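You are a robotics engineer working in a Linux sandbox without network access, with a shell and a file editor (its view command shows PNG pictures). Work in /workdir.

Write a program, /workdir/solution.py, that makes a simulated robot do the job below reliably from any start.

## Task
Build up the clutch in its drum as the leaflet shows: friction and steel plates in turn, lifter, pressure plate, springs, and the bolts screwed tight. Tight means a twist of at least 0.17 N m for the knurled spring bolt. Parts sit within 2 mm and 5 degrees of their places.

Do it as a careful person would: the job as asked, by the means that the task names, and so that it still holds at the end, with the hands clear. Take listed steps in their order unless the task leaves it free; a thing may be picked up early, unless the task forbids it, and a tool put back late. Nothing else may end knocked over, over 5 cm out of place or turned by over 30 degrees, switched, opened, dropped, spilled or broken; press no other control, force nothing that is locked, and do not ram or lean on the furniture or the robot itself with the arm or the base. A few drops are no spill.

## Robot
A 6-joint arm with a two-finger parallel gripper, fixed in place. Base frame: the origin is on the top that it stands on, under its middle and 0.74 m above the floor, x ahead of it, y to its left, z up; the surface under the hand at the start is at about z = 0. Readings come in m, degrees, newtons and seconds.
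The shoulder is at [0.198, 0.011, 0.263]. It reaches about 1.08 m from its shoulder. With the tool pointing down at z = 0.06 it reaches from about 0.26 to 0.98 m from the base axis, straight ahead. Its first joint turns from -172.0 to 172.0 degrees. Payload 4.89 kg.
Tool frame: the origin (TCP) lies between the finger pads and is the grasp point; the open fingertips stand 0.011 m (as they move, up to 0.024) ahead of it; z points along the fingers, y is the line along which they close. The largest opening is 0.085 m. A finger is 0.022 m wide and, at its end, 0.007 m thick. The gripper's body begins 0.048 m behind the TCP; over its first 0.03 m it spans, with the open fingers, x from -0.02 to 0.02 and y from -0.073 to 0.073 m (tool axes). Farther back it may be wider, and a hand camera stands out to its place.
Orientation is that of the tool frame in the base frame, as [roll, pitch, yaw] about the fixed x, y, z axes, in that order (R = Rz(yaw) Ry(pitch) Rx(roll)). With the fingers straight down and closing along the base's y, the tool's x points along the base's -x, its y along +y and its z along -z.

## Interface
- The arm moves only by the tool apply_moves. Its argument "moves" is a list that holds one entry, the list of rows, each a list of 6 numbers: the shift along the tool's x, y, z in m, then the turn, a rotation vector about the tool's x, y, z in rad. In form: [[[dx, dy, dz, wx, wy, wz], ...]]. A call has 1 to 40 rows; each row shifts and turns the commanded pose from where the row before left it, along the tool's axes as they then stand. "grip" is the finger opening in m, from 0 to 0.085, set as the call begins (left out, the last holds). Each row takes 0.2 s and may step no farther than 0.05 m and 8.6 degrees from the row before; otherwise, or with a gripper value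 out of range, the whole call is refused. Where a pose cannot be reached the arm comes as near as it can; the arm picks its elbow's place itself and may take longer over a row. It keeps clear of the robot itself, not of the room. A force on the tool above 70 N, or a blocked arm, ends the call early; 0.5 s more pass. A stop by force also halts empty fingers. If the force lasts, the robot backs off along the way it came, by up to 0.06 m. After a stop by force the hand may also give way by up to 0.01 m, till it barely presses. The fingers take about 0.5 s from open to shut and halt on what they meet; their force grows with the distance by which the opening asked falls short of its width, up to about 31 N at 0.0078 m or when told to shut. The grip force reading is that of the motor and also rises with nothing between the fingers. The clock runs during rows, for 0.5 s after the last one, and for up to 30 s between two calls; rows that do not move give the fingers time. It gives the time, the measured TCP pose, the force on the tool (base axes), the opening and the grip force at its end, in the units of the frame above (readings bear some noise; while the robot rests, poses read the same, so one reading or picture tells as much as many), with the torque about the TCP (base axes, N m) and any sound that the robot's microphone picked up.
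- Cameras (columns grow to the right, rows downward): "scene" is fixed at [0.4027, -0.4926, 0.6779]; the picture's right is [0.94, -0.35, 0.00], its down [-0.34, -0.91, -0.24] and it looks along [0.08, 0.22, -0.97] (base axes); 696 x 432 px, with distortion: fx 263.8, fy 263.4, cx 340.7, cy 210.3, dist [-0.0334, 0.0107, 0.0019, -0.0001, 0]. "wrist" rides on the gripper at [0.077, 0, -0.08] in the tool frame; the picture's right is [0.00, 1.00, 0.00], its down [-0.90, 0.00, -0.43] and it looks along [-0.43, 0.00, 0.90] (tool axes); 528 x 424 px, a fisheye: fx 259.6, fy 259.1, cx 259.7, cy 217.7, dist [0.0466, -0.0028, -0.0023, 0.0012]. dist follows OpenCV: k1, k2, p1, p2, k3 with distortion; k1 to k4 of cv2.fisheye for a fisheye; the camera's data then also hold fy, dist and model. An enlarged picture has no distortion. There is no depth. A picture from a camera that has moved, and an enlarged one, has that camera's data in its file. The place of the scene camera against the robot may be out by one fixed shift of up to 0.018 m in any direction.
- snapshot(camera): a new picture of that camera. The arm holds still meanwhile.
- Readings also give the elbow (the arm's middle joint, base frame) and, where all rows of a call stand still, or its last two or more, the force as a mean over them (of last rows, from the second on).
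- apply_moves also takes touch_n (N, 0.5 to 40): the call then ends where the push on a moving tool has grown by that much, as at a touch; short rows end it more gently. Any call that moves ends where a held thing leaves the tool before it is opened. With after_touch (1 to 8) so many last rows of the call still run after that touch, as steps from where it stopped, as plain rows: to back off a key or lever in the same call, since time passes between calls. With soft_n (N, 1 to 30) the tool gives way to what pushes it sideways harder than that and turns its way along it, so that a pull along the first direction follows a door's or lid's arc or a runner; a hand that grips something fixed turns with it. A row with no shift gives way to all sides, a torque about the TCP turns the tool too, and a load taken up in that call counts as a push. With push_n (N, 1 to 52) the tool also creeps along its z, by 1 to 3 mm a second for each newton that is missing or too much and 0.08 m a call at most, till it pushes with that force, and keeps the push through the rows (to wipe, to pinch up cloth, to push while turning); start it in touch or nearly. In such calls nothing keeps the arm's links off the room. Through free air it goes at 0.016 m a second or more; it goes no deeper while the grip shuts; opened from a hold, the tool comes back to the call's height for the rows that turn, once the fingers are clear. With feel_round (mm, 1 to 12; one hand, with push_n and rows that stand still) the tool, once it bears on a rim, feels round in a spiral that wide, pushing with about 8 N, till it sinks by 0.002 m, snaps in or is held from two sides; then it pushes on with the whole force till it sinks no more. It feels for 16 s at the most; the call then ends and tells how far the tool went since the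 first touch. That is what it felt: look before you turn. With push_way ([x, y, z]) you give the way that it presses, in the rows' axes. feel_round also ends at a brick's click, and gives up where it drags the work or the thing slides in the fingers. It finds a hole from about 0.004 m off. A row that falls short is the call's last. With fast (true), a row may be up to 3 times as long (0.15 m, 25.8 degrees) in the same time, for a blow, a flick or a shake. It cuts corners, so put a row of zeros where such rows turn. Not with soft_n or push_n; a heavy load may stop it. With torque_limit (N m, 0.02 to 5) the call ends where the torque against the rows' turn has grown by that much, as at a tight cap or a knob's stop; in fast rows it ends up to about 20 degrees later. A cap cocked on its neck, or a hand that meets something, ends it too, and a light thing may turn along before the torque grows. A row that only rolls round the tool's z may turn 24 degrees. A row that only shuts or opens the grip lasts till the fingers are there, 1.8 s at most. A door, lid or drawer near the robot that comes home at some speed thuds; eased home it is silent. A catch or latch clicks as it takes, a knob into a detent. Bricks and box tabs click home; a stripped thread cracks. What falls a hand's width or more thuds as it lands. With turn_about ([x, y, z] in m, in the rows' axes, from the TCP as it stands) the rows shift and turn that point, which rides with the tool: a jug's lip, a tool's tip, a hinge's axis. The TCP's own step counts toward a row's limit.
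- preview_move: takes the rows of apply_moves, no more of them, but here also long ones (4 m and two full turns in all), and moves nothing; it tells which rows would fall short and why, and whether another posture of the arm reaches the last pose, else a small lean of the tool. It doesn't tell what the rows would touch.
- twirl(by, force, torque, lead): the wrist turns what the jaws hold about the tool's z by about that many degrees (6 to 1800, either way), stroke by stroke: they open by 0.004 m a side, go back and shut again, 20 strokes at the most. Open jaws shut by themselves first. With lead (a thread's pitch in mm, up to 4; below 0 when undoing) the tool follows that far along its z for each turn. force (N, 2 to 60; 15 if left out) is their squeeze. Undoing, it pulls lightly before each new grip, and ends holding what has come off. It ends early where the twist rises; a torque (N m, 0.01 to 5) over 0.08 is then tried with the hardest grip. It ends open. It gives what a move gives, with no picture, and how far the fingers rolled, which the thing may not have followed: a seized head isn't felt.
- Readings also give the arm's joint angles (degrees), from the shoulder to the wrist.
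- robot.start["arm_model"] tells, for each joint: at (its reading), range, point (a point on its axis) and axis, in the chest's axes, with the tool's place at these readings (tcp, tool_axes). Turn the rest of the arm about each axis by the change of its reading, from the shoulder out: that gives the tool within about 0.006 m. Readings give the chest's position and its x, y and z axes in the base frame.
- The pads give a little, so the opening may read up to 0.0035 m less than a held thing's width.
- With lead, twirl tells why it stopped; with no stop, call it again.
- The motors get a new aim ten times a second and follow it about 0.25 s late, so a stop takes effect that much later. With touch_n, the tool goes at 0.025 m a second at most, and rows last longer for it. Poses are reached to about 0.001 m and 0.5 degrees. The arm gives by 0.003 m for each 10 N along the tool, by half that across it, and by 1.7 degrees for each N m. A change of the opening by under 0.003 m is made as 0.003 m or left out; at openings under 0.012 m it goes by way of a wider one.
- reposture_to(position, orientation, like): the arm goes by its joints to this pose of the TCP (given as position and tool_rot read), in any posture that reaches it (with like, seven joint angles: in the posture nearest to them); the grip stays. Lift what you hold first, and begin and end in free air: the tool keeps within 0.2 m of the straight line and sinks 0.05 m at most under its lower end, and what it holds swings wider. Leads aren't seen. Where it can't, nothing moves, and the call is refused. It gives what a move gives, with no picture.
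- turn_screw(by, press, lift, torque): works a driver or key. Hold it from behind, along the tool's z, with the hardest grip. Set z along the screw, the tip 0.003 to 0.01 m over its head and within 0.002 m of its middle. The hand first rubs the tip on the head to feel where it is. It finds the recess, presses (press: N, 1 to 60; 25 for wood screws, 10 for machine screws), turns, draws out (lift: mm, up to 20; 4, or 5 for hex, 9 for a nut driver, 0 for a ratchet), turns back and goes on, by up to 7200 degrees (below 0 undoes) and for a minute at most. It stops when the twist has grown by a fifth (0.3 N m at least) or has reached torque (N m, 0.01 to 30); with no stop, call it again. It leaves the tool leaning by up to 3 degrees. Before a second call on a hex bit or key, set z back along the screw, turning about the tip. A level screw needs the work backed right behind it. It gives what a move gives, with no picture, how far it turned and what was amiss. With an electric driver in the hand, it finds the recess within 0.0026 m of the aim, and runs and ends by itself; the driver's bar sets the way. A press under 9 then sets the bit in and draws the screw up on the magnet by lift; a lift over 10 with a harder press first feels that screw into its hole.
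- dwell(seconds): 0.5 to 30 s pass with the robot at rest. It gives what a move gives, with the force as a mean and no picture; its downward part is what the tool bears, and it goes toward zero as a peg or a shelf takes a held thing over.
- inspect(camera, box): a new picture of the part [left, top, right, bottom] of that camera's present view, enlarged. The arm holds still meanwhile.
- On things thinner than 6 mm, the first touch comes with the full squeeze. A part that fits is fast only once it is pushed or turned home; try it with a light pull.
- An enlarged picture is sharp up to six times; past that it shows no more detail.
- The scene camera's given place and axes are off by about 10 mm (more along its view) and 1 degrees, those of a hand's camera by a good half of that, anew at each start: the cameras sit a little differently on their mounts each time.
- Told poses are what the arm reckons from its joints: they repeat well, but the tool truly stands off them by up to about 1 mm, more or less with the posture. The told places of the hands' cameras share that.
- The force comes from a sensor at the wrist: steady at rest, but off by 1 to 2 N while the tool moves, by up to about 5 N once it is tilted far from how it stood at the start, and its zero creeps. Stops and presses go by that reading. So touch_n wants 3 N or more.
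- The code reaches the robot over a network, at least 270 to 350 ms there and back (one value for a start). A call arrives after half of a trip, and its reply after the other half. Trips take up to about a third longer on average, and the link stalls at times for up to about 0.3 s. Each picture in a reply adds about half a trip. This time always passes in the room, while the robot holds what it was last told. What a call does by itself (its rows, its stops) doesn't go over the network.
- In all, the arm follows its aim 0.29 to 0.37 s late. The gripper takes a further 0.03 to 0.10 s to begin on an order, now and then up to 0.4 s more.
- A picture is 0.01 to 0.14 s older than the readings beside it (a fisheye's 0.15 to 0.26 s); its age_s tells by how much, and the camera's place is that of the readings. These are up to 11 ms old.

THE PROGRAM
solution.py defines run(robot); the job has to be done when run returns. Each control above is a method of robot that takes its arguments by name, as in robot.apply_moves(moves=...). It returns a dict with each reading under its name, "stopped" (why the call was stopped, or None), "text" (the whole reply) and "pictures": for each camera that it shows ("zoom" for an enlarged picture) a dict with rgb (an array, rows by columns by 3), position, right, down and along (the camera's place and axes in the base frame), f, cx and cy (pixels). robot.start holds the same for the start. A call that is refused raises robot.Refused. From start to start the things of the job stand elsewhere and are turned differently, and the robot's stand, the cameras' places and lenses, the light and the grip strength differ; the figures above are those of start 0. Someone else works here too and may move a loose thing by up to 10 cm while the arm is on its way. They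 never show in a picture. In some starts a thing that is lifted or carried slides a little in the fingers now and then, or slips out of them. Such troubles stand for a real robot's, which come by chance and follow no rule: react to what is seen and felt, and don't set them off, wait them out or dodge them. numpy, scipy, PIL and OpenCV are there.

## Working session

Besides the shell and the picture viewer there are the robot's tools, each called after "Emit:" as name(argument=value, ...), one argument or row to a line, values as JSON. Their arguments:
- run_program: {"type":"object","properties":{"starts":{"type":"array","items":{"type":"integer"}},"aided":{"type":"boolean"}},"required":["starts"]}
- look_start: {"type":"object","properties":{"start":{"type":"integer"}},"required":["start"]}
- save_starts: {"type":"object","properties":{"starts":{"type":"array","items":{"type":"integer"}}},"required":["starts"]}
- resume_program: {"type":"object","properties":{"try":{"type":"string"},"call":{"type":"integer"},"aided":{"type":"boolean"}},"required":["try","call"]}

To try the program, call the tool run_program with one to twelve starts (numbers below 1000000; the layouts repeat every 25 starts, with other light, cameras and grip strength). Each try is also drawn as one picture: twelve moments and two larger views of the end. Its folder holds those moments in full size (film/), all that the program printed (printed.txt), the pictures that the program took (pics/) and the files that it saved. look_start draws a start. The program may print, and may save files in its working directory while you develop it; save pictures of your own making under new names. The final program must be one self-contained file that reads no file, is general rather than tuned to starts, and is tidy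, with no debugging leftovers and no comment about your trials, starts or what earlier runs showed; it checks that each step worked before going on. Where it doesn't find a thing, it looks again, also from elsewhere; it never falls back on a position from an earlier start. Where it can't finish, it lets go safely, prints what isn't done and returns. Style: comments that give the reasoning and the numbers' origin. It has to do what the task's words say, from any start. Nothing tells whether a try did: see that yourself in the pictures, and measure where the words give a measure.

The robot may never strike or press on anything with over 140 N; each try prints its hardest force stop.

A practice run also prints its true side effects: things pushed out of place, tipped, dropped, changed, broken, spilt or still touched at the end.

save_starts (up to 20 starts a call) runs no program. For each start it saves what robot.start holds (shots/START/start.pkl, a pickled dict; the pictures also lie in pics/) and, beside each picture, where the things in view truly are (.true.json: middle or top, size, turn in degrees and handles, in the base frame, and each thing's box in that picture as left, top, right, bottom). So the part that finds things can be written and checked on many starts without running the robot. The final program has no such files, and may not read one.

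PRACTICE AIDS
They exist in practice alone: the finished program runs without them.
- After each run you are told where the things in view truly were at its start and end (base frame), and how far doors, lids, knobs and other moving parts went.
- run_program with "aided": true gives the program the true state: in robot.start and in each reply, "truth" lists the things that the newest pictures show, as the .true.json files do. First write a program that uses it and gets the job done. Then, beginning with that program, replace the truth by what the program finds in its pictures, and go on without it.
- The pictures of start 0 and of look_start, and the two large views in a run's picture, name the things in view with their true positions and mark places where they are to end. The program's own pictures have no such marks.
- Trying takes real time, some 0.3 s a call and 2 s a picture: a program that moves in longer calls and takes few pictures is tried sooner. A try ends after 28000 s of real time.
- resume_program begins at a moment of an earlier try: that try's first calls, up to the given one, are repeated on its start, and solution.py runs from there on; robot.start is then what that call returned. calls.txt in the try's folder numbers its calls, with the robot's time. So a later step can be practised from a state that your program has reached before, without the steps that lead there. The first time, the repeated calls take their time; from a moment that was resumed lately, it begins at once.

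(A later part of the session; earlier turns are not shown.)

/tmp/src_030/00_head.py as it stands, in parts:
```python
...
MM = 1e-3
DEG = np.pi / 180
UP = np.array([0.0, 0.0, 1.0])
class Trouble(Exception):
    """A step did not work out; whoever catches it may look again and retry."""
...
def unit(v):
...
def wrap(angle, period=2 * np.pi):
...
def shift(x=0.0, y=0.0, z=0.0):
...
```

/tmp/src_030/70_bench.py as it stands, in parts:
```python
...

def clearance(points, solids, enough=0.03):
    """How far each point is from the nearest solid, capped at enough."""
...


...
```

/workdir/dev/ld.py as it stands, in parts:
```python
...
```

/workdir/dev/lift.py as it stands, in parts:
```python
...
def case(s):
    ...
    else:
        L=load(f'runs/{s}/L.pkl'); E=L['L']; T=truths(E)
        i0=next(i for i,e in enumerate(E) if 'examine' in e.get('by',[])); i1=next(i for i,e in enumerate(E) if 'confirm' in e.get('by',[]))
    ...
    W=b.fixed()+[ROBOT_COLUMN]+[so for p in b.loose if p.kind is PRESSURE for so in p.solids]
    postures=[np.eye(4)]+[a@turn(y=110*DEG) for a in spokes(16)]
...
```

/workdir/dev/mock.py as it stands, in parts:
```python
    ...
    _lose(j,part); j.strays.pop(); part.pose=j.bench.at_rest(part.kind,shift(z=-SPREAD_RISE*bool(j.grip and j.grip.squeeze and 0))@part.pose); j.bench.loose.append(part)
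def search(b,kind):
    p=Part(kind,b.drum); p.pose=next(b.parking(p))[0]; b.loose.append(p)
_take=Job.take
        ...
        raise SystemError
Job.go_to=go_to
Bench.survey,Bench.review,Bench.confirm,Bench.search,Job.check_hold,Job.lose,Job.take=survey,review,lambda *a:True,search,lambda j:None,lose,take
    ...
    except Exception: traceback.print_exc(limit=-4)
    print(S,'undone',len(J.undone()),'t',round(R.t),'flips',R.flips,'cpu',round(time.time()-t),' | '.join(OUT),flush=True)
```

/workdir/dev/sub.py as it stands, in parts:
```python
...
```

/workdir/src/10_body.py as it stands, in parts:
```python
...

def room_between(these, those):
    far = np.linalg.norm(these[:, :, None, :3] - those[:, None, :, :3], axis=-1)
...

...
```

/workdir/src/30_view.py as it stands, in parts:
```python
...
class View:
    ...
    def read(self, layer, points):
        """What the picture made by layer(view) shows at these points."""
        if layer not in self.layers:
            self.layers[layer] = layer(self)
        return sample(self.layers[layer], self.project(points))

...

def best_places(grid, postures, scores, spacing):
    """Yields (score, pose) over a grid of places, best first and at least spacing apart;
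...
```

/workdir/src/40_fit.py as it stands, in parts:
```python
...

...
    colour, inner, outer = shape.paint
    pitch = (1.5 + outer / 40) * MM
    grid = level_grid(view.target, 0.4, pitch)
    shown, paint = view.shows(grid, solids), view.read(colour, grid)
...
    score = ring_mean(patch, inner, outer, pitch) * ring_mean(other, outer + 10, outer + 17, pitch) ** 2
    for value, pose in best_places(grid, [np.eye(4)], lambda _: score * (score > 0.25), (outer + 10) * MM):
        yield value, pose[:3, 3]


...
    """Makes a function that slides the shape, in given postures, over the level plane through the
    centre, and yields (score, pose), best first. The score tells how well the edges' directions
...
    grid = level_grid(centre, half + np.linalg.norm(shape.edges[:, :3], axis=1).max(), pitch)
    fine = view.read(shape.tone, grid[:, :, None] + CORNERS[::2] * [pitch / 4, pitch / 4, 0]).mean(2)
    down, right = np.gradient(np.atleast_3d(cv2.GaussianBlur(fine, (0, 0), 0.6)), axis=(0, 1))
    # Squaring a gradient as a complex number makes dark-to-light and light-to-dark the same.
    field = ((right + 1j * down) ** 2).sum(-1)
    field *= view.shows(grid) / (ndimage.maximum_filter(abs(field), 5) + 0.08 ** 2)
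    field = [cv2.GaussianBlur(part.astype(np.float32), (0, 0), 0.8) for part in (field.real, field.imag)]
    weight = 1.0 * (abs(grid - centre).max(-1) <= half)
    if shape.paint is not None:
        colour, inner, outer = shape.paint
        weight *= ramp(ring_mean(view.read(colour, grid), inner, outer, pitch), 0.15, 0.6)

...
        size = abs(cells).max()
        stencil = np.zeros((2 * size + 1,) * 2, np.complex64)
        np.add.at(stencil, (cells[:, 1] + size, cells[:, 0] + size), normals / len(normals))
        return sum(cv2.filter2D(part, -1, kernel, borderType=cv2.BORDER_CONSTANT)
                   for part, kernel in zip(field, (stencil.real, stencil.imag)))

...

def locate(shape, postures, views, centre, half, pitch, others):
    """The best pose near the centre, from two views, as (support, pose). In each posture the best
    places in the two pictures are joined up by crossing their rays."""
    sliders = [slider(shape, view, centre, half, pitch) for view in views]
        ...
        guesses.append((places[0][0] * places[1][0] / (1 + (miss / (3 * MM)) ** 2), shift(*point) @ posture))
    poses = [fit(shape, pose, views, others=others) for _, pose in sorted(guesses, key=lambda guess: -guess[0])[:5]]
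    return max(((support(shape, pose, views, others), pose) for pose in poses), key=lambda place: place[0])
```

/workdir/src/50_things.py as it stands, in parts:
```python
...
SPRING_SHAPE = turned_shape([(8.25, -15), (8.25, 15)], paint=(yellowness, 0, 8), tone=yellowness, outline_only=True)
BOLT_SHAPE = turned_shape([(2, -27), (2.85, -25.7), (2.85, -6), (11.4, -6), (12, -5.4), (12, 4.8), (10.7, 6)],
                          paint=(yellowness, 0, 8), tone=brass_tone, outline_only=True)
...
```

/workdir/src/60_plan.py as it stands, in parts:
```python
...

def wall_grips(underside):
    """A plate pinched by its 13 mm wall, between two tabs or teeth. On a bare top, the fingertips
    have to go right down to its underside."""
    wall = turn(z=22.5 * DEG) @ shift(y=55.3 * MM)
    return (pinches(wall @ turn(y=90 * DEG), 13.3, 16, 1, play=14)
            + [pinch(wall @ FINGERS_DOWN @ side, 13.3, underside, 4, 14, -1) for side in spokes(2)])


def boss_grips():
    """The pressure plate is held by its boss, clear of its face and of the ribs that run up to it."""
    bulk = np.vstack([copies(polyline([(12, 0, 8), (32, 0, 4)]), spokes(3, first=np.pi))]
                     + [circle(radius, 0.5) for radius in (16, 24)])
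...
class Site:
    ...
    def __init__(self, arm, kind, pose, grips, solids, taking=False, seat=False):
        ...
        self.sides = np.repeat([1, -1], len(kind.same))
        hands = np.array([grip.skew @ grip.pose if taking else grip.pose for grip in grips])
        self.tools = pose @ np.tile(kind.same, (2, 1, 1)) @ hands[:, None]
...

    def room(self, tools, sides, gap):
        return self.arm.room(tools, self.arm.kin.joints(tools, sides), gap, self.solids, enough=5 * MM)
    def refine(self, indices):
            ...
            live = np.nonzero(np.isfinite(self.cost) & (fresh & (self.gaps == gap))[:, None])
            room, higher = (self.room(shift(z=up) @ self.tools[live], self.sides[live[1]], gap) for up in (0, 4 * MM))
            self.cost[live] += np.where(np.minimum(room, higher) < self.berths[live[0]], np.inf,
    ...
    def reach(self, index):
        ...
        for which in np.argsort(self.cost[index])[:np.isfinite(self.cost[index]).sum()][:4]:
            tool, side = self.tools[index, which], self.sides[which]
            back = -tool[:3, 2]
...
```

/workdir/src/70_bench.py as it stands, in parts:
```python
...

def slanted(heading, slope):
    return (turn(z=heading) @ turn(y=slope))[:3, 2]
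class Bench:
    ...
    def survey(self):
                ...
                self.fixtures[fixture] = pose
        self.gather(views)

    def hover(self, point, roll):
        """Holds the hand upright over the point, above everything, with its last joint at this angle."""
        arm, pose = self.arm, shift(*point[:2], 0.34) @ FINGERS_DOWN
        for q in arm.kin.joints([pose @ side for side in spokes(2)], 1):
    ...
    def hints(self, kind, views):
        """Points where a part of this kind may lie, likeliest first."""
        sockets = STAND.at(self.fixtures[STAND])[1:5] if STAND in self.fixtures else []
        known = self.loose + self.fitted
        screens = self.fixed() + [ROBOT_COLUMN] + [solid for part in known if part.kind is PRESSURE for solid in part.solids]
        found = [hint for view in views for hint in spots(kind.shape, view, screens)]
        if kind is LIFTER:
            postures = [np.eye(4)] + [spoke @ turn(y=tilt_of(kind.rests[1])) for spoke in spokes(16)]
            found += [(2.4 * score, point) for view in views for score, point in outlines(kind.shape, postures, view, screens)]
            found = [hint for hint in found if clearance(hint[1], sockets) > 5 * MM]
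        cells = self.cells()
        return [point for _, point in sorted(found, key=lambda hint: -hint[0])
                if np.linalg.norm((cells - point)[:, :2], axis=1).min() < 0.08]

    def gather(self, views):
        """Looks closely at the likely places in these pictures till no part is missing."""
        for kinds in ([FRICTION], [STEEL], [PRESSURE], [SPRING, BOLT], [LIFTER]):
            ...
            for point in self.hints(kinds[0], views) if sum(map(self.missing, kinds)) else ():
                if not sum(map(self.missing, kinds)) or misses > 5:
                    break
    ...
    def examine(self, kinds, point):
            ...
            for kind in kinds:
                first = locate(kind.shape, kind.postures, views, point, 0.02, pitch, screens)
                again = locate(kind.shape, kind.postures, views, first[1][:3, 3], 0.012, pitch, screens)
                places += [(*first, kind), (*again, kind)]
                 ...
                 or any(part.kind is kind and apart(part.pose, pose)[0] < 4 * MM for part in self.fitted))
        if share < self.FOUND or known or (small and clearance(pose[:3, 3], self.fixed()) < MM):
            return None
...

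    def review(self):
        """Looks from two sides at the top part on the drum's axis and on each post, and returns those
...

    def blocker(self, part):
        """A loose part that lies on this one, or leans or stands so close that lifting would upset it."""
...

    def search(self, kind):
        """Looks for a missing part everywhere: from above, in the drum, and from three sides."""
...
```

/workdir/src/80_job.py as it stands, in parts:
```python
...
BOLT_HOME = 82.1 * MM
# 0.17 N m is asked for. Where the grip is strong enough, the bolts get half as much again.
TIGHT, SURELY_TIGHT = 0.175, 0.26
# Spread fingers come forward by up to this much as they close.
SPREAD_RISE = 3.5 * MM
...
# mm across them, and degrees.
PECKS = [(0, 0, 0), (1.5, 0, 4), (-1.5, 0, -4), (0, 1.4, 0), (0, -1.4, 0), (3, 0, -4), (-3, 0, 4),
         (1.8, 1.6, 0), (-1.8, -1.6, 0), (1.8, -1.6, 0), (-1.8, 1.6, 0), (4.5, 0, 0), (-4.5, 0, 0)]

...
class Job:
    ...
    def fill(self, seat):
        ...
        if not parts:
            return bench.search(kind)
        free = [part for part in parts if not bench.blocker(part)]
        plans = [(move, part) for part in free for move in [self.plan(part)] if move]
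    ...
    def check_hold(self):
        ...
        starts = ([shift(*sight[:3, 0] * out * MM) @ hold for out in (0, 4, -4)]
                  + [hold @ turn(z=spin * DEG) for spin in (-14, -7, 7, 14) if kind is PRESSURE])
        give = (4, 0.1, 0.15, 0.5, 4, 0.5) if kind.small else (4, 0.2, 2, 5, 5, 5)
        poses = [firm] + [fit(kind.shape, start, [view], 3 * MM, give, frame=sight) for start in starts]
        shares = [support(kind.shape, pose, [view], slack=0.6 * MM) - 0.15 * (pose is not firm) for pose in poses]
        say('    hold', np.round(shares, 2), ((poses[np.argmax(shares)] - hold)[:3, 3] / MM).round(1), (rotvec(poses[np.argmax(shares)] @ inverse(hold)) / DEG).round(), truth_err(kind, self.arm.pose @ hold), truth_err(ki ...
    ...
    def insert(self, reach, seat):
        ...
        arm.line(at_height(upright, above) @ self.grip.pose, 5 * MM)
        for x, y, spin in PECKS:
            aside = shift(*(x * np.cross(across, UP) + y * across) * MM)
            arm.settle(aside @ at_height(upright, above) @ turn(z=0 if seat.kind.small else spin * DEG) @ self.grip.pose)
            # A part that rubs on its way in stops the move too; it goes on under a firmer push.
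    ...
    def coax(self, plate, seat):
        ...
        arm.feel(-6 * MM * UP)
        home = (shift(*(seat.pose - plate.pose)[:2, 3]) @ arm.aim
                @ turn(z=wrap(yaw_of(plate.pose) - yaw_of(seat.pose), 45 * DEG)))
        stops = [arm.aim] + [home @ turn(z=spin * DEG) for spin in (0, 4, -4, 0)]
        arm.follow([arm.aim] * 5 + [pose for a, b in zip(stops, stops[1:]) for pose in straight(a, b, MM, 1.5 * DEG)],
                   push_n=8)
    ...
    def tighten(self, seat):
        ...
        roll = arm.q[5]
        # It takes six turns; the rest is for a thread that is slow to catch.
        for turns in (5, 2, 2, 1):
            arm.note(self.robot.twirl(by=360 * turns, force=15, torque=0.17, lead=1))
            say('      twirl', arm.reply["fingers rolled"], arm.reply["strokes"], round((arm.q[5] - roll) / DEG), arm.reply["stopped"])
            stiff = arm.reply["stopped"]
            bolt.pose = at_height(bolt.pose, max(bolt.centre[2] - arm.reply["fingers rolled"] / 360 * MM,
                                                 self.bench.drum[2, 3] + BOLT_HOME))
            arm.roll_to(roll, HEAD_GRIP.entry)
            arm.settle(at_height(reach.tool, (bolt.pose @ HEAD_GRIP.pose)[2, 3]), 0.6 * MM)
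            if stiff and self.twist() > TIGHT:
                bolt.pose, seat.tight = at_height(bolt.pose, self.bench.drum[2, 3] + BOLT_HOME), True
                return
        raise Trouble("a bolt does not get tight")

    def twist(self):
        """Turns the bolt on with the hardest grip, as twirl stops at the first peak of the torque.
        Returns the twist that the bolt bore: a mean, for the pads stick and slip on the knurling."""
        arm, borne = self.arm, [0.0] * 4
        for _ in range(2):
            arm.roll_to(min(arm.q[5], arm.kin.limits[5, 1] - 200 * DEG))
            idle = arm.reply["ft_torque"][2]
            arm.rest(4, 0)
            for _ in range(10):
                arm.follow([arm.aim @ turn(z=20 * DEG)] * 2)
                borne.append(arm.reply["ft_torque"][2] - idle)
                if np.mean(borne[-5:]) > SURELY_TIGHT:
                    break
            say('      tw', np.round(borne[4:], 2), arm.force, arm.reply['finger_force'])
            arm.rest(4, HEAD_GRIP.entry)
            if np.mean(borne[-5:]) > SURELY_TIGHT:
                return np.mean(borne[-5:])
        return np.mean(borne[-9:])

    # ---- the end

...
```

```bash
cd /workdir; export OMP_NUM_THREADS=1; cp -r src /tmp/src_030; python - <<'E'
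exec(open('dev/sub.py').read())
cut('40','def spots(','def locate(','''def spots(shape, view, solids, backdrop=(), lying_on_it=()):
    """Yields (score, point) where the picture shows a patch of the shape's colour and size. The
    backdrop's solids have that colour anyway, so where they show it counts neither for nor against."""
    colour, inner, outer = shape.paint
    pitch = (1.5 + outer / 40) * MM
    grid = level_grid(view.target, 0.4, pitch)
    shown, paint = view.shows(grid, solids), view.read(colour, grid)
    plain = shown & (paint > 0.2)
    floor = view.hit(view.project(grid[plain]), 0)
    plain[plain] = hidden(floor, view.eye, backdrop) & ~hidden(floor, view.eye, lying_on_it)
    patch = np.float32(paint * (shown & ~ndimage.binary_dilation(plain)))
    other = np.float32(np.select([plain, shown], [0.8, 1 - paint], 0.5))
    score = ring_mean(patch, inner, outer, pitch) * ring_mean(other, outer + 10, outer + 17, pitch) ** 2
    for value, pose in best_places(grid, [np.eye(4)], lambda _: score * (score > 0.25), (outer + 10) * MM):
        yield value, pose[:3, 3]


def slider(shape, view, centre, half, pitch, sectors=1):
    """Makes a function that slides the shape, in given postures, over the level plane through the
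    centre, and yields (score, pose), best first. The score tells how well the edges' directions
    agree, whatever their contrast, and whether the shape's colour is where it should be. Where the
    edges are split into sectors by their direction, the worst one counts, so straight lines fail."""
    grid = level_grid(centre, half + np.linalg.norm(shape.edges[:, :3], axis=1).max(), pitch)
    fine = view.read(shape.tone, grid[:, :, None] + CORNERS[::2] * [pitch / 4, pitch / 4, 0]).mean(2)
    down, right = np.gradient(np.atleast_3d(cv2.GaussianBlur(fine, (0, 0), 0.6)), axis=(0, 1))
    # Squaring a gradient as a complex number makes dark-to-light and light-to-dark the same.
    field = ((right + 1j * down) ** 2).sum(-1)
    field *= view.shows(grid) / (ndimage.maximum_filter(abs(field), 5) + 0.08 ** 2)
    field = [cv2.GaussianBlur(part.astype(np.float32), (0, 0), 0.8) for part in (field.real, field.imag)]
    weight = 1.0 * (abs(grid - centre).max(-1) <= half)
    if shape.paint is not None:
        colour, inner, outer = shape.paint
        weight *= ramp(ring_mean(view.read(colour, grid), inner, outer, pitch), 0.15, 0.6)

    def match(cells, normals):
        size = abs(cells).max()
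        stencil = np.zeros((2 * size + 1,) * 2, np.complex64)
        np.add.at(stencil, (cells[:, 1] + size, cells[:, 0] + size), normals / len(normals))
        return sum(cv2.filter2D(part, -1, kernel, borderType=cv2.BORDER_CONSTANT)
                   for part, kernel in zip(field, (stencil.real, stencil.imag)))

    def scores(posture):
        points, ways, _ = shape.seen_from(view.eye, shift(*centre) @ posture)
        here, ahead = (view.hit(view.project(at), centre[2]) for at in (points, points + 0.1 * MM * ways))
        normals = -(unit(ahead - here) @ [1, 1j, 0]) ** 2
        cells = np.rint((here - centre)[:, :2] / pitch).astype(int)
        groups = np.array_split(np.argsort(np.angle(normals)), sectors)
        return np.min([match(cells[group], normals[group]) for group in groups], 0) * weight

    return lambda postures: best_places(grid, postures, scores, 0.025)


def outlines(shape, postures, view, backdrop):
    """Yields (score, point) where the shape's outline shows on a backdrop of its own colour."""
    for tile in level_grid(view.target, 0.36, 0.12).reshape(-1, 3):
        if view.frames(tile + 0.05 * CORNERS * [1, 1, 0]).any() and clearance(tile, backdrop, 0.1) < 0.08:
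            for value, pose in itertools.islice(slider(shape, view, tile, 0.06, MM, 4)(postures), 2):
                if clearance(pose[:3, 3], backdrop) < 0.015:
                    yield value, pose[:3, 3]


''')
s=open('src/70_bench.py').read(); a=s.index('def clearance'); b=s.index('def slanted')
f=s[a:b]; open('src/70_bench.py','w').write(s[:a]+s[b:]); sub('10','def room_between',f+'def room_between')
cut('/workdir/dev/lift.py','    postures=',None,'''    postures=[np.eye(4)]+[a@turn(y=110*DEG) for a in spokes(16)]
    mats=[so for f,p in b.fixtures.items() if f.ribs for so in f.at(p)]; plates=[p.solids[0] for p in b.loose if not p.kind.small]
    sock=STAND.at(b.fixtures[STAND])[1:5]
    ok=lambda v,p:np.linalg.norm(np.cross(unit(c-v.eye),p-c))<0.012
    H=sorted([(a,ok(v,p)) for v in vs for a,p in outlines(LIFTER_SHAPE,postures,v,mats)],reverse=True); t1=time.time()
    S=sorted([(a,ok(v,p)) for v in vs for a,p in spots(LIFTER_SHAPE,v,W,mats+sock,plates)],reverse=True)
    f=lambda H:' '.join(f"{a:.2f}{'*' if o else ''}" for a,o in H[:6])+str([(i,round(a,2)) for i,(a,o) in enumerate(H) if o][:1])
    print(s,c[2],round(t1-t),round(time.time()-t1),f(H),'|',f(S),flush=True)
''')
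E
(python dev/lift.py 0 > /tmp/l0 2>&1 &) ; python dev/lift.py 1; sleep 20; cat /tmp/l0
```

```text
030_start10 0.076 22 7 0.22* 0.17 0.16 0.15 0.15 0.15[(0, 0.22)] | 0.78 0.69 0.60 0.60 0.56* 0.54[(4, 0.56)]
030_start13 0.065 22 10 0.25 0.20 0.19 0.15 0.15 0.14[] | 0.75 0.69 0.68 0.67 0.67 0.66[]
030_start7 0.058 19 6 0.15 0.14 0.13 0.12 0.11 0.11[] | 0.85 0.85 0.57 0.55 0.55 0.52[]
030_start15 0.057 19 7 0.17 0.16 0.15 0.14 0.14 0.13[] | 0.99 0.69 0.61 0.60 0.59 0.57[]
029_start6 0.058 21 6 0.17 0.16 0.15 0.15 0.14 0.14[] | 1.00* 0.99 0.98 0.68 0.65 0.59[(0, 1.0)]
5 0.01 8 2 0.20 0.13 0.12 0.12 0.12 0.11[] | 0.85 0.75 0.49* 0.45 0.43 0.40[(2, 0.49)]
10 0.031 9 3 0.25* 0.15 0.12 0.12 0.12 0.11[(0, 0.25)] | 0.56* 0.48 0.47 0.38 0.38 0.35[(0, 0.56)]
13 0.02 9 3 0.25* 0.23* 0.17 0.14 0.14 0.13[(0, 0.25)] | 0.81 0.75 0.72 0.68 0.68 0.67[]
18 0.01 6 1 0.18 0.13 0.12 0.12 0.12 0.12[] | 0.93* 0.42 0.33 0.28 0.26[(0, 0.93)]
23 0.01 8 3 0.15 0.14* 0.13 0.12 0.12 0.12[(1, 0.14)] | 0.85* 0.74 0.45 0.43 0.42 0.39[(0, 0.85)]
030_start23 0.055 21 9 0.20 0.15 0.15 0.15 0.14 0.13[(8, 0.13)] | 0.92 0.77 0.66 0.64 0.62 0.55[]
030_start8 0.055 23 11 0.23 0.15 0.14 0.14 0.14 0.13[] | 0.96 0.95 0.90 0.90 0.88 0.66[]
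029_start4 0.063 28 9 0.28 0.24 0.22 0.20 0.17 0.16[] | 0.79 0.74 0.66 0.65 0.62 0.62[]
030_start9 0.058 16 5 0.16 0.14 0.13 0.12 0.12 0.12[] | 0.98 0.87 0.76 0.62 0.50 0.46[]
029_start3 0.059 22 8 0.21 0.20 0.17 0.16 0.15 0.15[] | 0.93 0.92 0.88 0.88 0.83 0.82[]
0 0.01 8 3 0.15 0.13 0.12 0.12 0.12 0.12[] | 1.00* 0.78* 0.53* 0.50 0.46 0.42[(0, 1.0)]
8 0.01 4 1 0.11 0.11 0.10 0.10 0.10 0.10[] | 0.28 0.27 0.25[]
12 0.022 9 4 0.15 0.14 0.13 0.13 0.13 0.12[] | 1.00* 0.99* 0.70 0.69 0.66 0.60[(0, 1.0)]
16 0.014 9 3 0.14 0.14 0.13 0.13 0.12 0.11[] | 0.92* 0.79* 0.62 0.61 0.46 0.43[(0, 0.92)]
22 0.022 8 3 0.14 0.14 0.14 0.13 0.12 0.12[] | 1.00* 0.96* 0.86 0.64 0.50 0.48[(0, 1.0)]
```

```bash
cd /workdir; export OMP_NUM_THREADS=1; python - <<'E'
exec(open('dev/sub.py').read())
p='/workdir/dev/lift.py'
sub(p,"T=truths(E)","T=[t for e in E for t in e['truth']]")
sub(p,"    f=lambda H:","""    G=sorted([(a,j,p) for j,v in enumerate(vs) for a,p in spots(LIFTER_SHAPE,v,W,mats+sock,plates) if not ok(v,p)],key=lambda h:-h[0])[:4]
    pickle.dump([(vs[j].read(raw,level_grid(p,0.04,0.6*MM)),f'{s[-7:]} {a:.2f}') for a,j,p in G],open(f'/tmp/G_{s}.pkl','wb'))
    f=lambda H:""")
E
(python dev/lift.py 0 > /tmp/l0 2>&1 &) ; python dev/lift.py 1 | head -5; sleep 25; head -5 /tmp/l0; python - <<'E'
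exec(open('dev/data.py').read())
G=[g for f in sorted(glob.glob('/tmp/G_*start*')) for g in pickle.load(open(f,'rb'))]
mont([g[0] for g in G],8,'dev/o.png',labels=[g[1] for g in G])
E
```

```text
030_start10 0.031 22 14 0.22* 0.17* 0.16 0.15 0.15 0.15[(0, 0.22)] | 0.78 0.69 0.60 0.60 0.56* 0.54[(4, 0.56)]
030_start13 0.02 20 15 0.25* 0.20* 0.19* 0.15 0.15* 0.14[(0, 0.25)] | 0.75 0.69 0.68 0.67 0.67 0.66[]
030_start7 0.014 18 11 0.15 0.14 0.13 0.12 0.11 0.11[] | 0.85* 0.85* 0.57 0.55 0.55 0.52[(0, 0.85)]
030_start15 0.014 18 12 0.17 0.16 0.15 0.14 0.14 0.13[] | 0.99* 0.69* 0.61 0.60 0.59 0.57[(0, 0.99)]
029_start6 0.014 19 11 0.17 0.16 0.15 0.15 0.14 0.14[] | 1.00* 0.99* 0.98* 0.68* 0.65 0.59[(0, 1.0)]
030_start23 0.01 21 18 0.20 0.15 0.15 0.15 0.14 0.13[(8, 0.13)] | 0.92 0.77* 0.66 0.64 0.62 0.55[(1, 0.77)]
030_start8 0.01 21 19 0.23* 0.15 0.14 0.14 0.14 0.13[(0, 0.23)] | 0.96* 0.95* 0.90* 0.90* 0.88* 0.66[(0, 0.96)]
029_start4 0.02 25 18 0.28* 0.24* 0.22* 0.20* 0.17 0.16[(0, 0.28)] | 0.79 0.74 0.66 0.65 0.62 0.62[]
030_start9 0.014 15 9 0.16 0.14 0.13 0.12 0.12 0.12[] | 0.98* 0.87* 0.76* 0.62 0.50 0.46*[(0, 0.98)]
029_start3 0.014 20 15 0.21 0.20 0.17 0.16 0.15 0.15[] | 0.93* 0.92* 0.88* 0.88 0.83* 0.82*[(0, 0.93)]Traceback (most recent call last):
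  File "/workdir/dev/lift.py", line 31, in <module>
    print(s,c[2],round(t1-t),round(time.time()-t1),f(H),'|',f(S),flush=True)
    ~~~~~^^^^^^^^^^^^^^^^^^^^^^^^^^^^^^^^^^^^^^^^^^^^^^^^^^^^^^^^^^^^^^^^^^^
BrokenPipeError: [Errno 32] Broken pipe
Exception ignored on flushing sys.stdout:
BrokenPipeError: [Errno 32] Broken pipe
```

View /workdir/dev/o.png

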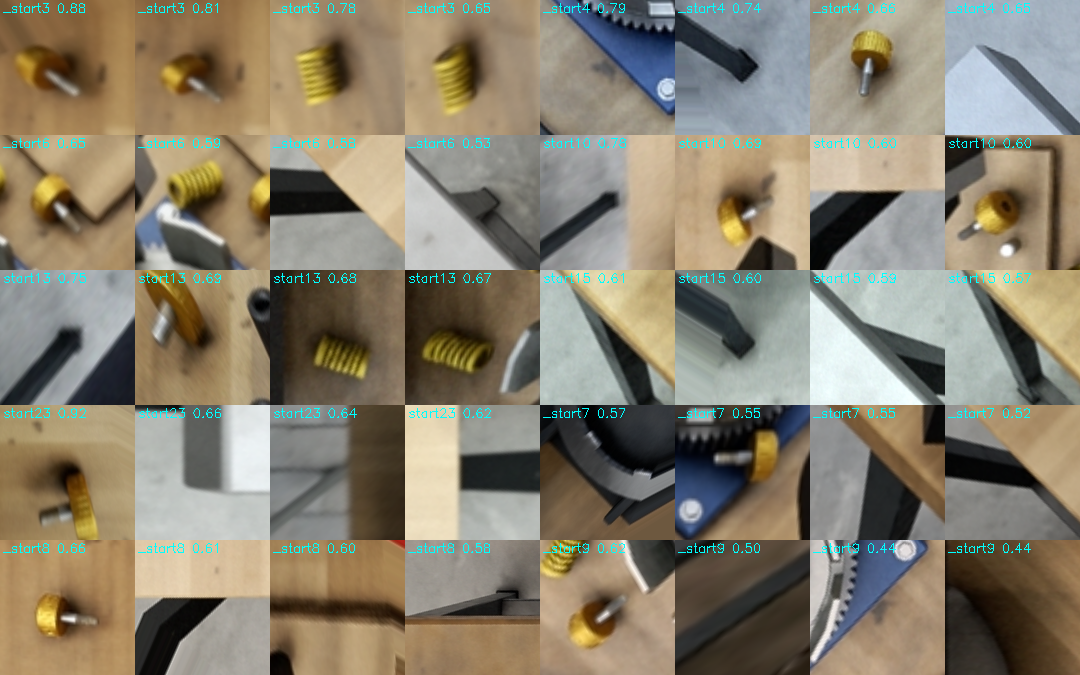

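```bash
cd /workdir; export OMP_NUM_THREADS=1; python - <<'E'
exec(open('dev/sub.py').read())
# memory
sub('30','''        if layer not in self.layers:
            self.layers[layer] = layer(self)
''','''        if layer not in self.layers:
            self.layers = {layer: layer(self)}
''')
cut('60','        hands = np.array([grip.skew','    def room(self, tools','''        self.frames = pose @ np.tile(kind.same, (2, 1, 1))
        self.hands = np.array([grip.skew @ grip.pose if taking else grip.pose for grip in grips])
        # Best is an upright hand whose fingers close level, with no joint near its limit.
        tipped, upward = (self.hands[:, :3, axis] @ self.frames[:, 2, :3].T for axis in (1, 2))
        lean = np.arccos(-upward.clip(-1, 1))
        self.cost = np.where(lean < 68 * DEG, 0.3 * (lean / (50 * DEG)) ** 4 + 2 * abs(tipped) + 0.8 * (self.sides < 0), np.inf)
        widths = np.array([grip.width for grip in grips])
        for width in set(widths):
            live = np.argwhere(np.isfinite(self.cost) & (widths == width)[:, None])
            for batch in np.array_split(live, len(live) // 8000 + 1):
                self.cost[tuple(batch.T)] += self.rough_cost(*batch.T, width)

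    def tools(self, indices, ways):
        return self.frames[ways] @ self.hands[indices]

    def rough_cost(self, indices, ways, width):
        """Rates grips of one width by the joints, the fingertips and some of the hand's body."""
        tools, kin = self.tools(indices, ways), self.arm.kin
        cost = np.nan_to_num(0.5 * ramp(kin.spare(kin.joints(tools, self.sides[ways])), 12 * DEG, 0), nan=np.inf)
        tips = np.array([(x * PAD_HALF_WIDTH, y * (width / 2 + 3.5 * MM * (1 + back)), fingertip(width), 0)
                         for x, y, back in CORNERS])
        for spheres in (tips, HAND_BODY[1::4]):
            live = np.flatnonzero(np.isfinite(cost))
            room = room_round(place_spheres(tools[live], spheres), self.solids, MM)
            cost[live[room < self.berths[indices[live]]]] = np.inf
        return cost

''')
sub('60',"@ self.tools[live], self.sides[live[1]], gap)","@ self.tools(*live), self.sides[live[1]], gap)")
sub('60',"tool, side = self.tools[index, which], self.sides[which]","tool, side = self.tools(index, which), self.sides[which]")
# wall grips
cut('60','def wall_grips','def boss_grips','''def wall_grips(underside):
    """A plate pinched by its 13 mm wall, between two tabs or teeth. The inner pad bears on the bore
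    with its two edges alone, and both must reach below the plate: that allows a lean of 14 degrees.
    On a bare top, the fingertips have to go right down to the plate's underside."""
    wall = turn(z=22.5 * DEG) @ shift(y=55.3 * MM) @ FINGERS_DOWN
    return ([pinch(wall @ side @ turn(y=lean * DEG), 13.3, 4.6 + abs(lean) / 30, 1.5 + (lean / 15) ** 4, 14, 0.3)
             for side in spokes(2) for lean in (0, 6, -6, 10, -10, 14, -14)]
            + [pinch(wall @ side, 13.3, underside, 4, 14, -1) for side in spokes(2)])


''')
# hints
cut('70','        sockets = STAND.at','        cells = self.cells()\n        return [point','''        known = self.loose + self.fitted
        screens = self.fixed() + [ROBOT_COLUMN] + [solid for part in known if part.kind is PRESSURE for solid in part.solids]
        found, dark, plates = [], [], [part.solids[0] for part in known if not part.kind.small]
        if kind is LIFTER:
            # It is as dark as the mats, the stand's sockets and the shadows of the small parts.
            mats = [fixture.at(pose)[0] for fixture, pose in self.fixtures.items() if fixture.ribs]
            dark = mats + [socket.moved(pose) for fixture, pose in self.fixtures.items() for socket in fixture.barrels[:4]]
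            dark += [tube(shift(*part.centre), 18, -12, -8) for part in known if part.kind.small]
            postures = [np.eye(4)] + [spoke @ turn(y=tilt_of(kind.rests[1])) for spoke in spokes(12)]
            # A plain outline scores about 0.25, a plain patch 0.9.
            found = [(3.7 * score, point) for view in views for score, point in outlines(kind.shape, postures, view, mats)]
        found += [hint for view in views for hint in spots(kind.shape, view, screens, dark, plates)]
''')
sub('40',"    plain = shown & (paint > 0.2)\n","    plain = shown & (paint > 0.2) & bool(backdrop)\n")
sub('70',"        self.gather(views)\n\n    def hover","""        self.gather(views)
        # A part that has not been found might lie on one that is about to be lifted.
        self.search(KINDS)

    def hover""")
cut('70','    def search(self, kind)',None,'''    def search(self, kinds):
        """Looks for missing parts of these kinds everywhere: from above, and from three sides."""
        for wish in [UP] + [slanted(heading, 30 * DEG) for heading in compass(3)]:
            if any(map(self.missing, kinds)):
                views = list(self.sweep(self.cells(), wish, 0.3))
                mouth = self.drum[:3, 3] + (BASKET_TOP + 6) * MM * UP
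                if self.camera.go_see(mouth, 0.22, self.solids(), wish):
                    views.append(self.camera.shoot(mouth, 0.09))
                self.gather(views)
''')
sub('70',"misses > 5","misses > 6")
# examine
sub('40',"def locate(shape, postures, views, centre, half, pitch, others):","def locate(shape, postures, views, centre, half, pitch, others, ground):")
sub('40','''    places in the two pictures are joined up by crossing their rays."""''','''    places in the two pictures are joined up by crossing their rays. No pose may reach into the
    ground: a bolt that stands on its head would else pass for one that is sunk up to it."""''')
cut('40',"    poses = [fit(shape, pose, views, others=others) for _, pose in sorted",None,'''
    def sunk(pose):
        return -clearance(carry(pose, shape.edges[::4, :3]), ground).min()

    starts = (pose for _, pose in sorted(guesses, key=lambda guess: -guess[0]) if sunk(pose) < 10 * MM)
    poses = [fit(shape, pose, views, others=others) for pose in itertools.islice(starts, 5)]
    return max([(0, shift(*centre))] + [(support(shape, pose, views, others), pose) for pose in poses if sunk(pose) < 5 * MM],
               key=lambda place: place[0])
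''')
sub('70',"point, 0.02, pitch, screens)","point, 0.02, pitch, screens, [BENCH_TOP])")
sub('70',"0.012, pitch, screens)","0.012, pitch, screens, [BENCH_TOP])")
sub('70',"(small and clearance(pose[:3, 3], self.fixed()) < MM)","(small and clearance(pose[:3, 3], self.fixed() + screens) < MM)")
cut('70','    def review(self)','    def blocker','''    def look_in(self):
        """Pictures of the drum's inside, from two sides."""
        middle, views = self.drum[:3, 3] + 0.065 * UP, []
        for _ in range(2):
            if not self.camera.go_see(middle + 0.02 * UP, 0.17, self.solids(), UP, [view.eye - middle for view in views]):
                raise Trouble("the camera does not get a look into the drum")
            views.append(self.camera.shoot(middle, 0.078))
        return views

    def sits(self, part, views):
        """Whether the pictures show the part in the seat where it is supposed to be."""
        shape, others = SPRING_END if part.kind is SPRING else part.kind.shape, self.solids(part)
        pose = fit(shape, part.pose, views, 3 * MM, (3, 3, 3, 4, 4, 4), others)
        share = support(shape, pose, views, others)
        say('    sits', part.kind.name, round(share, 2), P(inverse(part.pose) @ pose), truth_err(part.kind, part.pose))
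        return share > 0.5 and part.kind.agrees(pose, part.pose)

    def review(self):
        """Looks at the top part on the drum's axis and on each post; returns those not in their places."""
        views = self.look_in()
        return [part for index, part in enumerate(self.fitted)
                if all(beside(part.pose, other.pose) > 0.015 for other in self.fitted[index + 1:] + self.loose)
                and not self.sits(part, views)]

''')
sub('50',"BOLT_SHAPE = ","""# Of a spring in its cup, only the flat end shows well.
SPRING_END = Shape([], [circle(8.25, 15, 1.2), circle(5.9, 15, 1.2)])
BOLT_SHAPE = """)
sub('80',"            return bench.search(kind)\n","""            # A spring that has slipped out of the fingers may have dropped into its cup.
            part = Part(kind, seat.pose)
            return self.note_fitted(part, seat) if kind is SPRING and bench.sits(part, bench.look_in()) else bench.search([kind])
""")
E
cat > /tmp/sp.py <<'E'
exec(open('/workdir/dev/revt.py').read())
R=[];N=[];O=[]
for s in '030_start23 030_start8 030_start13 029_start4 030_start7 030_start9 030_start15 029_start3 029_start6'.split():
    L=load(f'runs/{s}/L.pkl'); E=L['L']; i=0
    while i<len(E)-1:
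        if 'review' in E[i].get('by',[]):
            b=bench_at(L,i); vs=[VV(E[i]),VV(E[i+1])]
            if any(p.kind is PRESSURE for p in b.fitted):
              for post in POSTS:
                seat=b.drum@post@shift(z=0.0615)
                near=[t for t in E[i]['truth'] if 'spring' in t['name'] and np.hypot(*(t['centre'][:2]-seat[:2,3]))<0.012]
                if any('bolt' in t['name'] for t in near): continue
                oth=b.fixed()+[so for p in b.fitted if not(p.kind.small and beside(p.pose,seat)<0.01) for so in p.solids]
                pose=fit(SPRING_END,seat,vs,3*MM,(3,3,3,4,4,4),oth); sh=support(SPRING_END,pose,vs,oth)
                (R if near else N).append(np.r_[sh,(inverse(seat)@pose)[:3,3]/MM,tilt_of(pose)/DEG])
                if near:
                    p,a,g,o,c=find_edges(SPRING_END,pose,vs,MM,oth); q=carry(inverse(pose),p+a*o[:,:1]); O+=list(np.hypot(q[:,0],q[:,1])[c[:,0]>0.8]/MM)
            i+=1
        i+=1
R,N,O=map(np.array,(R,N,O))
print(len(R),np.percentile(R,[0,5,50,95,100],axis=0).round(2)); print(len(N),N[np.argsort(-N[:,0])[:8]].round(2)); print(np.median(O[O<7]),np.median(O[O>7]))
E
python /tmp/sp.py
```

```text
62 [[ 0.61 -0.94 -0.82 -0.46  1.52]
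 [ 0.62 -0.56 -0.68 -0.32  1.73]
 [ 0.75  0.32  0.12  0.43  2.57]
 [ 0.87  1.27  0.9   0.91  3.49]
 [ 0.9   1.59  1.46  0.97  3.73]]
36 [[ 0.61  0.81  0.4  -7.59  1.42]
 [ 0.57  1.2   1.28 -5.85  2.02]
 [ 0.55 -0.36 -2.73 -6.7   5.82]
 [ 0.55  0.35  0.54 -7.33  1.29]
 [ 0.55  0.6  -2.68 -6.04  6.22]
 [ 0.54  1.6   0.29 -6.82  2.24]
 [ 0.52  0.61  0.87 -3.83  1.15]
 [ 0.5   0.   -2.44 -5.6   2.08]]
5.656815784746078 8.475117291647306
```

```bash
cd /workdir; export OMP_NUM_THREADS=1; python - <<'E'
exec(open('dev/sub.py').read())
sub('50',"Shape([], [circle(8.25, 15, 1.2), circle(5.9, 15, 1.2)])","Shape([], [circle(8.4, 15, 1.2), circle(5.6, 15, 1.2)], tone=yellow_tone)")
sub('30','def best_places','''def yellow_tone(view):
    return even_tone(view) * yellowness(view)[..., None]


def best_places''')
# hold check, pecks, coax, twist
sub('80',"- 0.15 * (pose is not firm) for pose in poses]","- (0.15 if kind.small else 0.02) * (pose is not firm)\n                  for pose in poses]")
sub('80',"PECKS = [(0, 0, 0), (1.5, 0, 4), (-1.5, 0, -4), (0, 1.4, 0), (0, -1.4, 0), (3, 0, -4), (-3, 0, 4),\n         (1.8, 1.6, 0), (-1.8, -1.6, 0), (1.8, -1.6, 0), (-1.8, 1.6, 0), (4.5, 0, 0), (-4.5, 0, 0)]",
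"PECKS = [(0, 0, 0), (0, 0, 4), (0, 0, -4), (1.5, 0, 0), (-1.5, 0, 0), (0, 1.4, 0), (0, -1.4, 0), (3, 0, 0), (-3, 0, 0),\n         (1.8, 1.6, 0), (-1.8, -1.6, 0), (1.8, -1.6, 0), (-1.8, 1.6, 0), (4.5, 0, 0), (-4.5, 0, 0)]")
sub('80',"        for x, y, spin in PECKS:\n","        for x, y, spin in (peck for peck in PECKS if not (seat.kind.small and peck[2])):\n")
sub('80',"turn(z=0 if seat.kind.small else spin * DEG)","turn(z=spin * DEG)")
cut('80','        home = (shift(*(seat.pose - plate.pose)','        arm.follow([arm.aim] * 5','''        home = shift(*(seat.pose - plate.pose)[:2, 3]) @ arm.aim
        amiss = wrap(yaw_of(plate.pose) - yaw_of(seat.pose), 45 * DEG)
        # The plate follows the fingertips only about half of the way.
        stops = [arm.aim] + [home @ turn(z=spin) for spin in (amiss, 3 * amiss + 5 * DEG, 3 * amiss - 10 * DEG, amiss)]
''')
cut('80',"# 0.17 N m is asked for","# Spread fingers","""# 0.17 N m is asked for; a reading may be off by 0.01 N m.
TIGHT = 0.18
""")
cut('80',"        # It takes six turns","    # ---- the end",'''        # It takes six turns; the rest is for a thread that is slow to catch.
        for turns in (3, 2, 2, 1, 1):
            arm.note(self.robot.twirl(by=360 * turns, force=15, torque=TIGHT, lead=1))
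            say('      twirl', arm.reply["fingers rolled"], arm.reply["strokes"], round((arm.q[5] - roll) / DEG), arm.reply["stopped"])
            stiff = arm.reply["stopped"]
            bolt.pose = at_height(bolt.pose, max(bolt.centre[2] - arm.reply["fingers rolled"] / 360 * MM, home))
            arm.roll_to(roll, HEAD_GRIP.entry)
            arm.settle(at_height(reach.tool, (bolt.pose @ HEAD_GRIP.pose)[2, 3]), 0.8 * MM)
            if stiff and self.twist():
                bolt.pose, seat.tight = at_height(bolt.pose, home), True
                return
        raise Trouble("a bolt does not get tight")

    def twist(self):
        """Turns the bolt on with the hardest grip till the pads slip, as twirl stops at the first peak
        of the torque. Tells whether the bolt has twice stood the twist asked for with the hand at rest;
        it takes several readings, for the hand often eases off as it halts."""
        arm, borne = self.arm, []
        for strokes in ([240], [20] * 12):
            arm.roll_to(min(arm.q[5], arm.kin.limits[5, 1] - sum(strokes) * DEG))
            idle = arm.reply["ft_torque"][2]
            arm.rest(4, 0)
            for stroke in strokes:
                arm.follow([arm.aim @ turn(z=angle * DEG) for angle in (*range(18, stroke, 20), stroke)])
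                borne.append(arm.reply["ft_torque"][2] - idle)
                tight = len(borne) > 3 and sorted(borne)[-2] >= TIGHT
                if tight:
                    break
            say('      tw', np.round(borne, 2), arm.force, arm.reply['finger_force'])
            arm.rest(4, HEAD_GRIP.entry)
        return tight

''')
sub('/workdir/dev/mock.py',"def search(b,kind):\n    p=Part(kind,","def search(b,kind):\n    p=Part(kind[0],")
sub('/workdir/dev/mock.py',"'cpu',round(time.time()-t),","'cpu',round(time.time()-t),'MB',__import__('resource').getrusage(0).ru_maxrss//1000,")
sub('/workdir/dev/mock.py',"Job.go_to=go_to","Job.go_to=go_to; Bench.look_in=lambda b:0; Bench.sits=lambda *a:False")
E
cat dev/holdt.py; grep -h "hold" runs/029_*/log.txt runs/030_*/log.txt | awk -F'[][]' '{n=split($2,a," "); if(n==8) print}' | cut -c1-190 | sed 's/  */ /g' | head -40
```

```text
# replays check_hold offline on logged pictures; optional injected error of the nominal hold
exec(open('/workdir/dev/data.py').read())
import sys, types
K={k.name:k for k in KINDS}
def terr(kind,pose,TR):
    key = {'spring': 'clutch spring'}.get(kind.name, kind.name)
    c = carry(pose, [0, 0, {'bolt': -0.0105, 'lifter': 0.001,'pressure plate':-0.0005}.get(kind.name, 0)])
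    T = [t for t in TR if key in t['name']]
    if not T: return None
    t = min(T, key=lambda t: np.linalg.norm(t['centre'] - c)); return (c-t['centre'])/MM
LOG=[{}]; OUT=[]
def say(*a): OUT.append(a)
def truth_err(k,p): return ''
def P(T): return ''
inj=np.array([float(x) for x in sys.argv[1].split(',')])
R={}
for d in sys.argv[2:]:
    L=load(d+'/L.pkl')
    for i,e in enumerate(L['L'] if isinstance(L,dict) else L):
        if 'hold' not in e: continue
        kind=K[e['kind']]
        v=View(e['pic'],e['fix'],hand_blocks(e['tool'],e['gap']),e['target'])
        j=Job.__new__(Job); j.arm=types.SimpleNamespace(pose=e['tool'],gap=e['gap'])
        j.camera=types.SimpleNamespace(shoot=lambda *a:v,mount=inverse(e['tool'])@v.pose)
        e0=terr(kind,e['tool']@e['hold'],e['truth'])
        if e0 is None: continue
        hold=e['hold'] if np.linalg.norm(e0)<1.5 else inverse(e['tool'])@shift(*-e0*MM)@e['tool']@e['hold']
        h=shift(*inj[:3]*MM)@hold; h[:3,:3]=turn(y=inj[3]*DEG)[:3,:3]@h[:3,:3]
        j.held=Part(kind,None); j.grip=kind.grips[0]._replace(pose=inverse(h)); j.back_down=lambda:None
        try: j.check_hold()
        except Trouble: R.setdefault(kind.name,[]).append((np.nan,)*4); continue
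        got=inverse(j.grip.pose)
        R.setdefault(kind.name,[]).append((apart(got,hold)[0]/MM,np.arccos(np.clip(got[:3,2]@hold[:3,2],-1,1))/DEG,OUT[-1][1][0],OUT[-1][1][1:].max()))
for k,r in R.items():
    r=np.array(r); print(f'{k:15}',len(r),'lost',np.isnan(r[:,0]).sum(),*[f'{n} {np.nanpercentile(r[:,c],[0,50,90,100]).round(2 if c>1 else 1)}' for c,n in enumerate(('mm','deg','firm','free'))])
961 c363 p99 hold [0.64 0.76 0.64 0.75 0.77 0.76 0.55 0.48] [-0.6 0.6 0.4] [-2. -0. 8.] {err [0.4 0.9 0.4] y175 t0} {err [ 1.1 1.2 -0.2] y175 t0} (109.1 -374.8 60.8 y-95 t0)
967 c365 p100 hold [0.91 0.76 0.76 0.76 0.61 0.76 0.76 0.62] [0. 0. 0.] [-0. 0. -0.] {err [0.8 0.8 0.3] y180 t0} {err [0.8 0.8 0.3] y180 t0} (499.8 -259.2 106.3 y-90 t0)
880 c336 p87 hold [0.55 0.74 0.49 0.74 0.76 0.75 0.53 0.52] [-0.8 -0.8 -0.5] [-3. -1. 7.] {err [0.3 1.6 1. ] y-93 t0} {err [-0.9 1. 1. ] y-93 t0} (492.1 -387.0 63.0 y-123 t1)
888 c338 p88 hold [0.92 0.77 0.77 0.78 0.6 0.77 0.78 0.6 ] [ 0. -0.1 0. ] [-0. 0. 0.] {err [-0.1 -0.8 0.8] y30 t1} {err [-0.1 -0.9 0.8] y30 t1} (309.9 51.1 107.8 y-1 t0)
735 c301 p82 hold [0.71 0.67 0.67 0.43 0.62 0.67 0.65 0.62] [1.1 0.1 0.7] [ 0. -1. 1.] {err [0.6 0.5 0.7] y-179 t0} {err [ 0.1 0.9 -0.5] y-179 t0} (1039.1 -256.1 61.5 y-88 t1)
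742 c303 p83 hold [0.75 0.66 0.48 0.5 0.67 0.67 0.61 0.6 ] [-0. 0.2 0.1] [ 1. -0. 0.] {err [-0.1 -0.4 -0.7] y-50 t1} {err [-0.3 -0.4 -0.8] y-50 t1} (573.7 -135.4 106.2 y45 t1)
700 c295 p81 hold [0.78 0.73 0.68 0.39 0.72 0.73 0.62 0.59] [0.2 0.1 0.1] [ 0. -1. 0.] {err [-0.3 -0.4 0.3] y-143 t0} {err [-0.5 -0.3 0.1] y-143 t0} (934.5 -384.3 61.1 y-47 t1)
706 c297 p82 hold [0.78 0.69 0.65 0.44 0.7 0.7 0.59 0.59] [ 0. 0.1 -0. ] [ 0. -0. 1.] {err [ 0.3 -0.6 0.1] y-51 t1} {err [ 0.3 -0.6 0.1] y-51 t1} (572.3 -133.6 107.1 y44 t0)
722 c303 p83 hold [0.88 0.73 0.73 0.73 0.57 0.73 0.73 0.57] [0.4 0.2 0.3] [-0. 0. 0.] {err [0.1 0.6 0.5] y169 t0} {err [-0.4 0.7 0.2] y169 t0} (471.6 -40.3 59.2 y18 t0)
728 c305 p84 hold [0.86 0.72 0.72 0.72 0.56 0.69 0.72 0.56] [0. 0.1 0.1] [ 0. 0. -0.] {err [ 0.2 -0. 1.3] y151 t0} {err [0.2 0.1 1.3] y151 t0} (310.2 451.1 107.3 y0 t0)
842 c335 p88 hold [0.74 0.64 0.65 0.24 0.65 0.64 0.63 0.54] [1.1 0.1 0.6] [ 0. -1. 0.] {err [-0.3 -1.8 0.7] y122 t0} {err [-0.3 -1.2 -0.4] y122 t0} (518.7 -892.2 60.6 y-142 t1)
850 c337 p89 hold [0.73 0.63 0.38 0.64 0.63 0.63 0.63 0.51] [0.1 0.1 0. ] [-0. -0. 0.] {err [ 0.1 0.2 -0.4] y-96 t1} {err [-0.1 0.1 -0.5] y-96 t1} (310.9 -450.9 106.5 y-0 t0)
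1070 c444 p90 hold [0.73 0.66 0.3 0.64 0.66 0.66 0.59 0.52] [-0.1 0. -0.2] [ 1. -1. 0.] {err [-0.3 0.1 -0. ] y24 t0} {err [-0.4 0.1 0.2] y24 t0} (71.6 -471.9 62.2 y120 t1)
1834 c585 p195 hold [0.64 0.68 0.66 0.31 0.47 0.51 0.68 0.69] [ 1.3 -0.2 0.3] [-1. -0. -8.] {err [-0.5 -0.8 0.6] y167 t0} {err [ 0.7 -0.4 0.1] y167 t0} (109.7 -424.4 62.1 y137 t1)
1841 c587 p196 hold [0.81 0.65 0.66 0.66 0.57 0.65 0.66 0.54] [ 0. -0. -0.] [-0. -0. -0.] {err [-0.2 0.4 0.4] y-60 t1} {err [-0.2 0.4 0.4] y-60 t1} (549.8 -309.6 107.4 y-90 t0)
818 c334 p93 hold [0.68 0.76 0.43 0.76 0.54 0.51 0.75 0.75] [-0.3 0.1 -1.6] [ 2. -1. -7.] {err [-0.8 -0.1 0.3] y163 t0} {err [0. 0.1 1.7] y163 t0} (402.0 32.1 62.7 y13 t1)
824 c336 p94 hold [0.92 0.75 0.75 0.75 0.52 0.75 0.75 0.59] [-0. 0. -0.] [ 0. -0. -0.] {err [0. 0.1 1.6] y150 t1} {err [0. 0.1 1.6] y150 t1} (259.0 500.1 107.6 y0 t0)
739 c323 p84 hold [0.81 0.68 0.38 0.68 0.66 0.67 0.68 0.61] [-0.2 -0. -0.1] [ 0. -0. 0.] {err [1.2 1. 1.3] y94 t0} {err [1.3 1. 1.5] y94 t0} (1019.3 -309.0 60.5 y-56 t0)
745 c325 p85 hold [0.78 0.67 0.66 0.42 0.61 0.68 0.68 0.62] [ 0.1 -0. -0. ] [-0. -0. 0.] {err [0. 0.9 0.7] y-165 t0} {err [0.1 0.8 0.7] y-165 t0} (609.1 -168.2 107.7 y45 t0)
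783 c303 p88 hold [0.71 0.74 0.74 0.75 0.51 0.65 0.74 0.74] [-1. 0.1 0.6] [ 2. 1. -6.] {err [-0.6 1.2 0.3] y117 t0} {err [ 0.1 0.8 -0.6] y117 t0} (315.1 -163.2 59.4 y-33 t0)
789 c305 p89 hold [0.91 0.76 0.76 0.76 0.51 0.76 0.76 0.59] [-0. -0. 0.] [ 0. -0. -0.] {err [-0.4 0.5 -0.9] y150 t1} {err [-0.4 0.4 -0.9] y150 t1} (308.6 351.4 106.1 y-0 t0)
1022 c420 p108 hold [0.88 0.77 0.77 0.77 0.53 0.77 0.77 0.55] [ 0. -0.1 -0. ] [-0. 0. -0.] {err [0.1 0.2 0.2] y-159 t0} {err [0. 0.2 0.2] y-159 t0} (353.0 -139.8 61.2 y-69 t0)
1028 c422 p109 hold [0.65 0.79 0.79 0.68 0.55 0.57 0.79 0.8 ] [-1. -0.2 1.6] [ 2. -1. -4.] {err [-0.4 -0. 3.7] y-131 t0} {err [-0.2 -0.4 1.8] y-131 t0} (606.8 239.6 104.8 y-41 t0)
```

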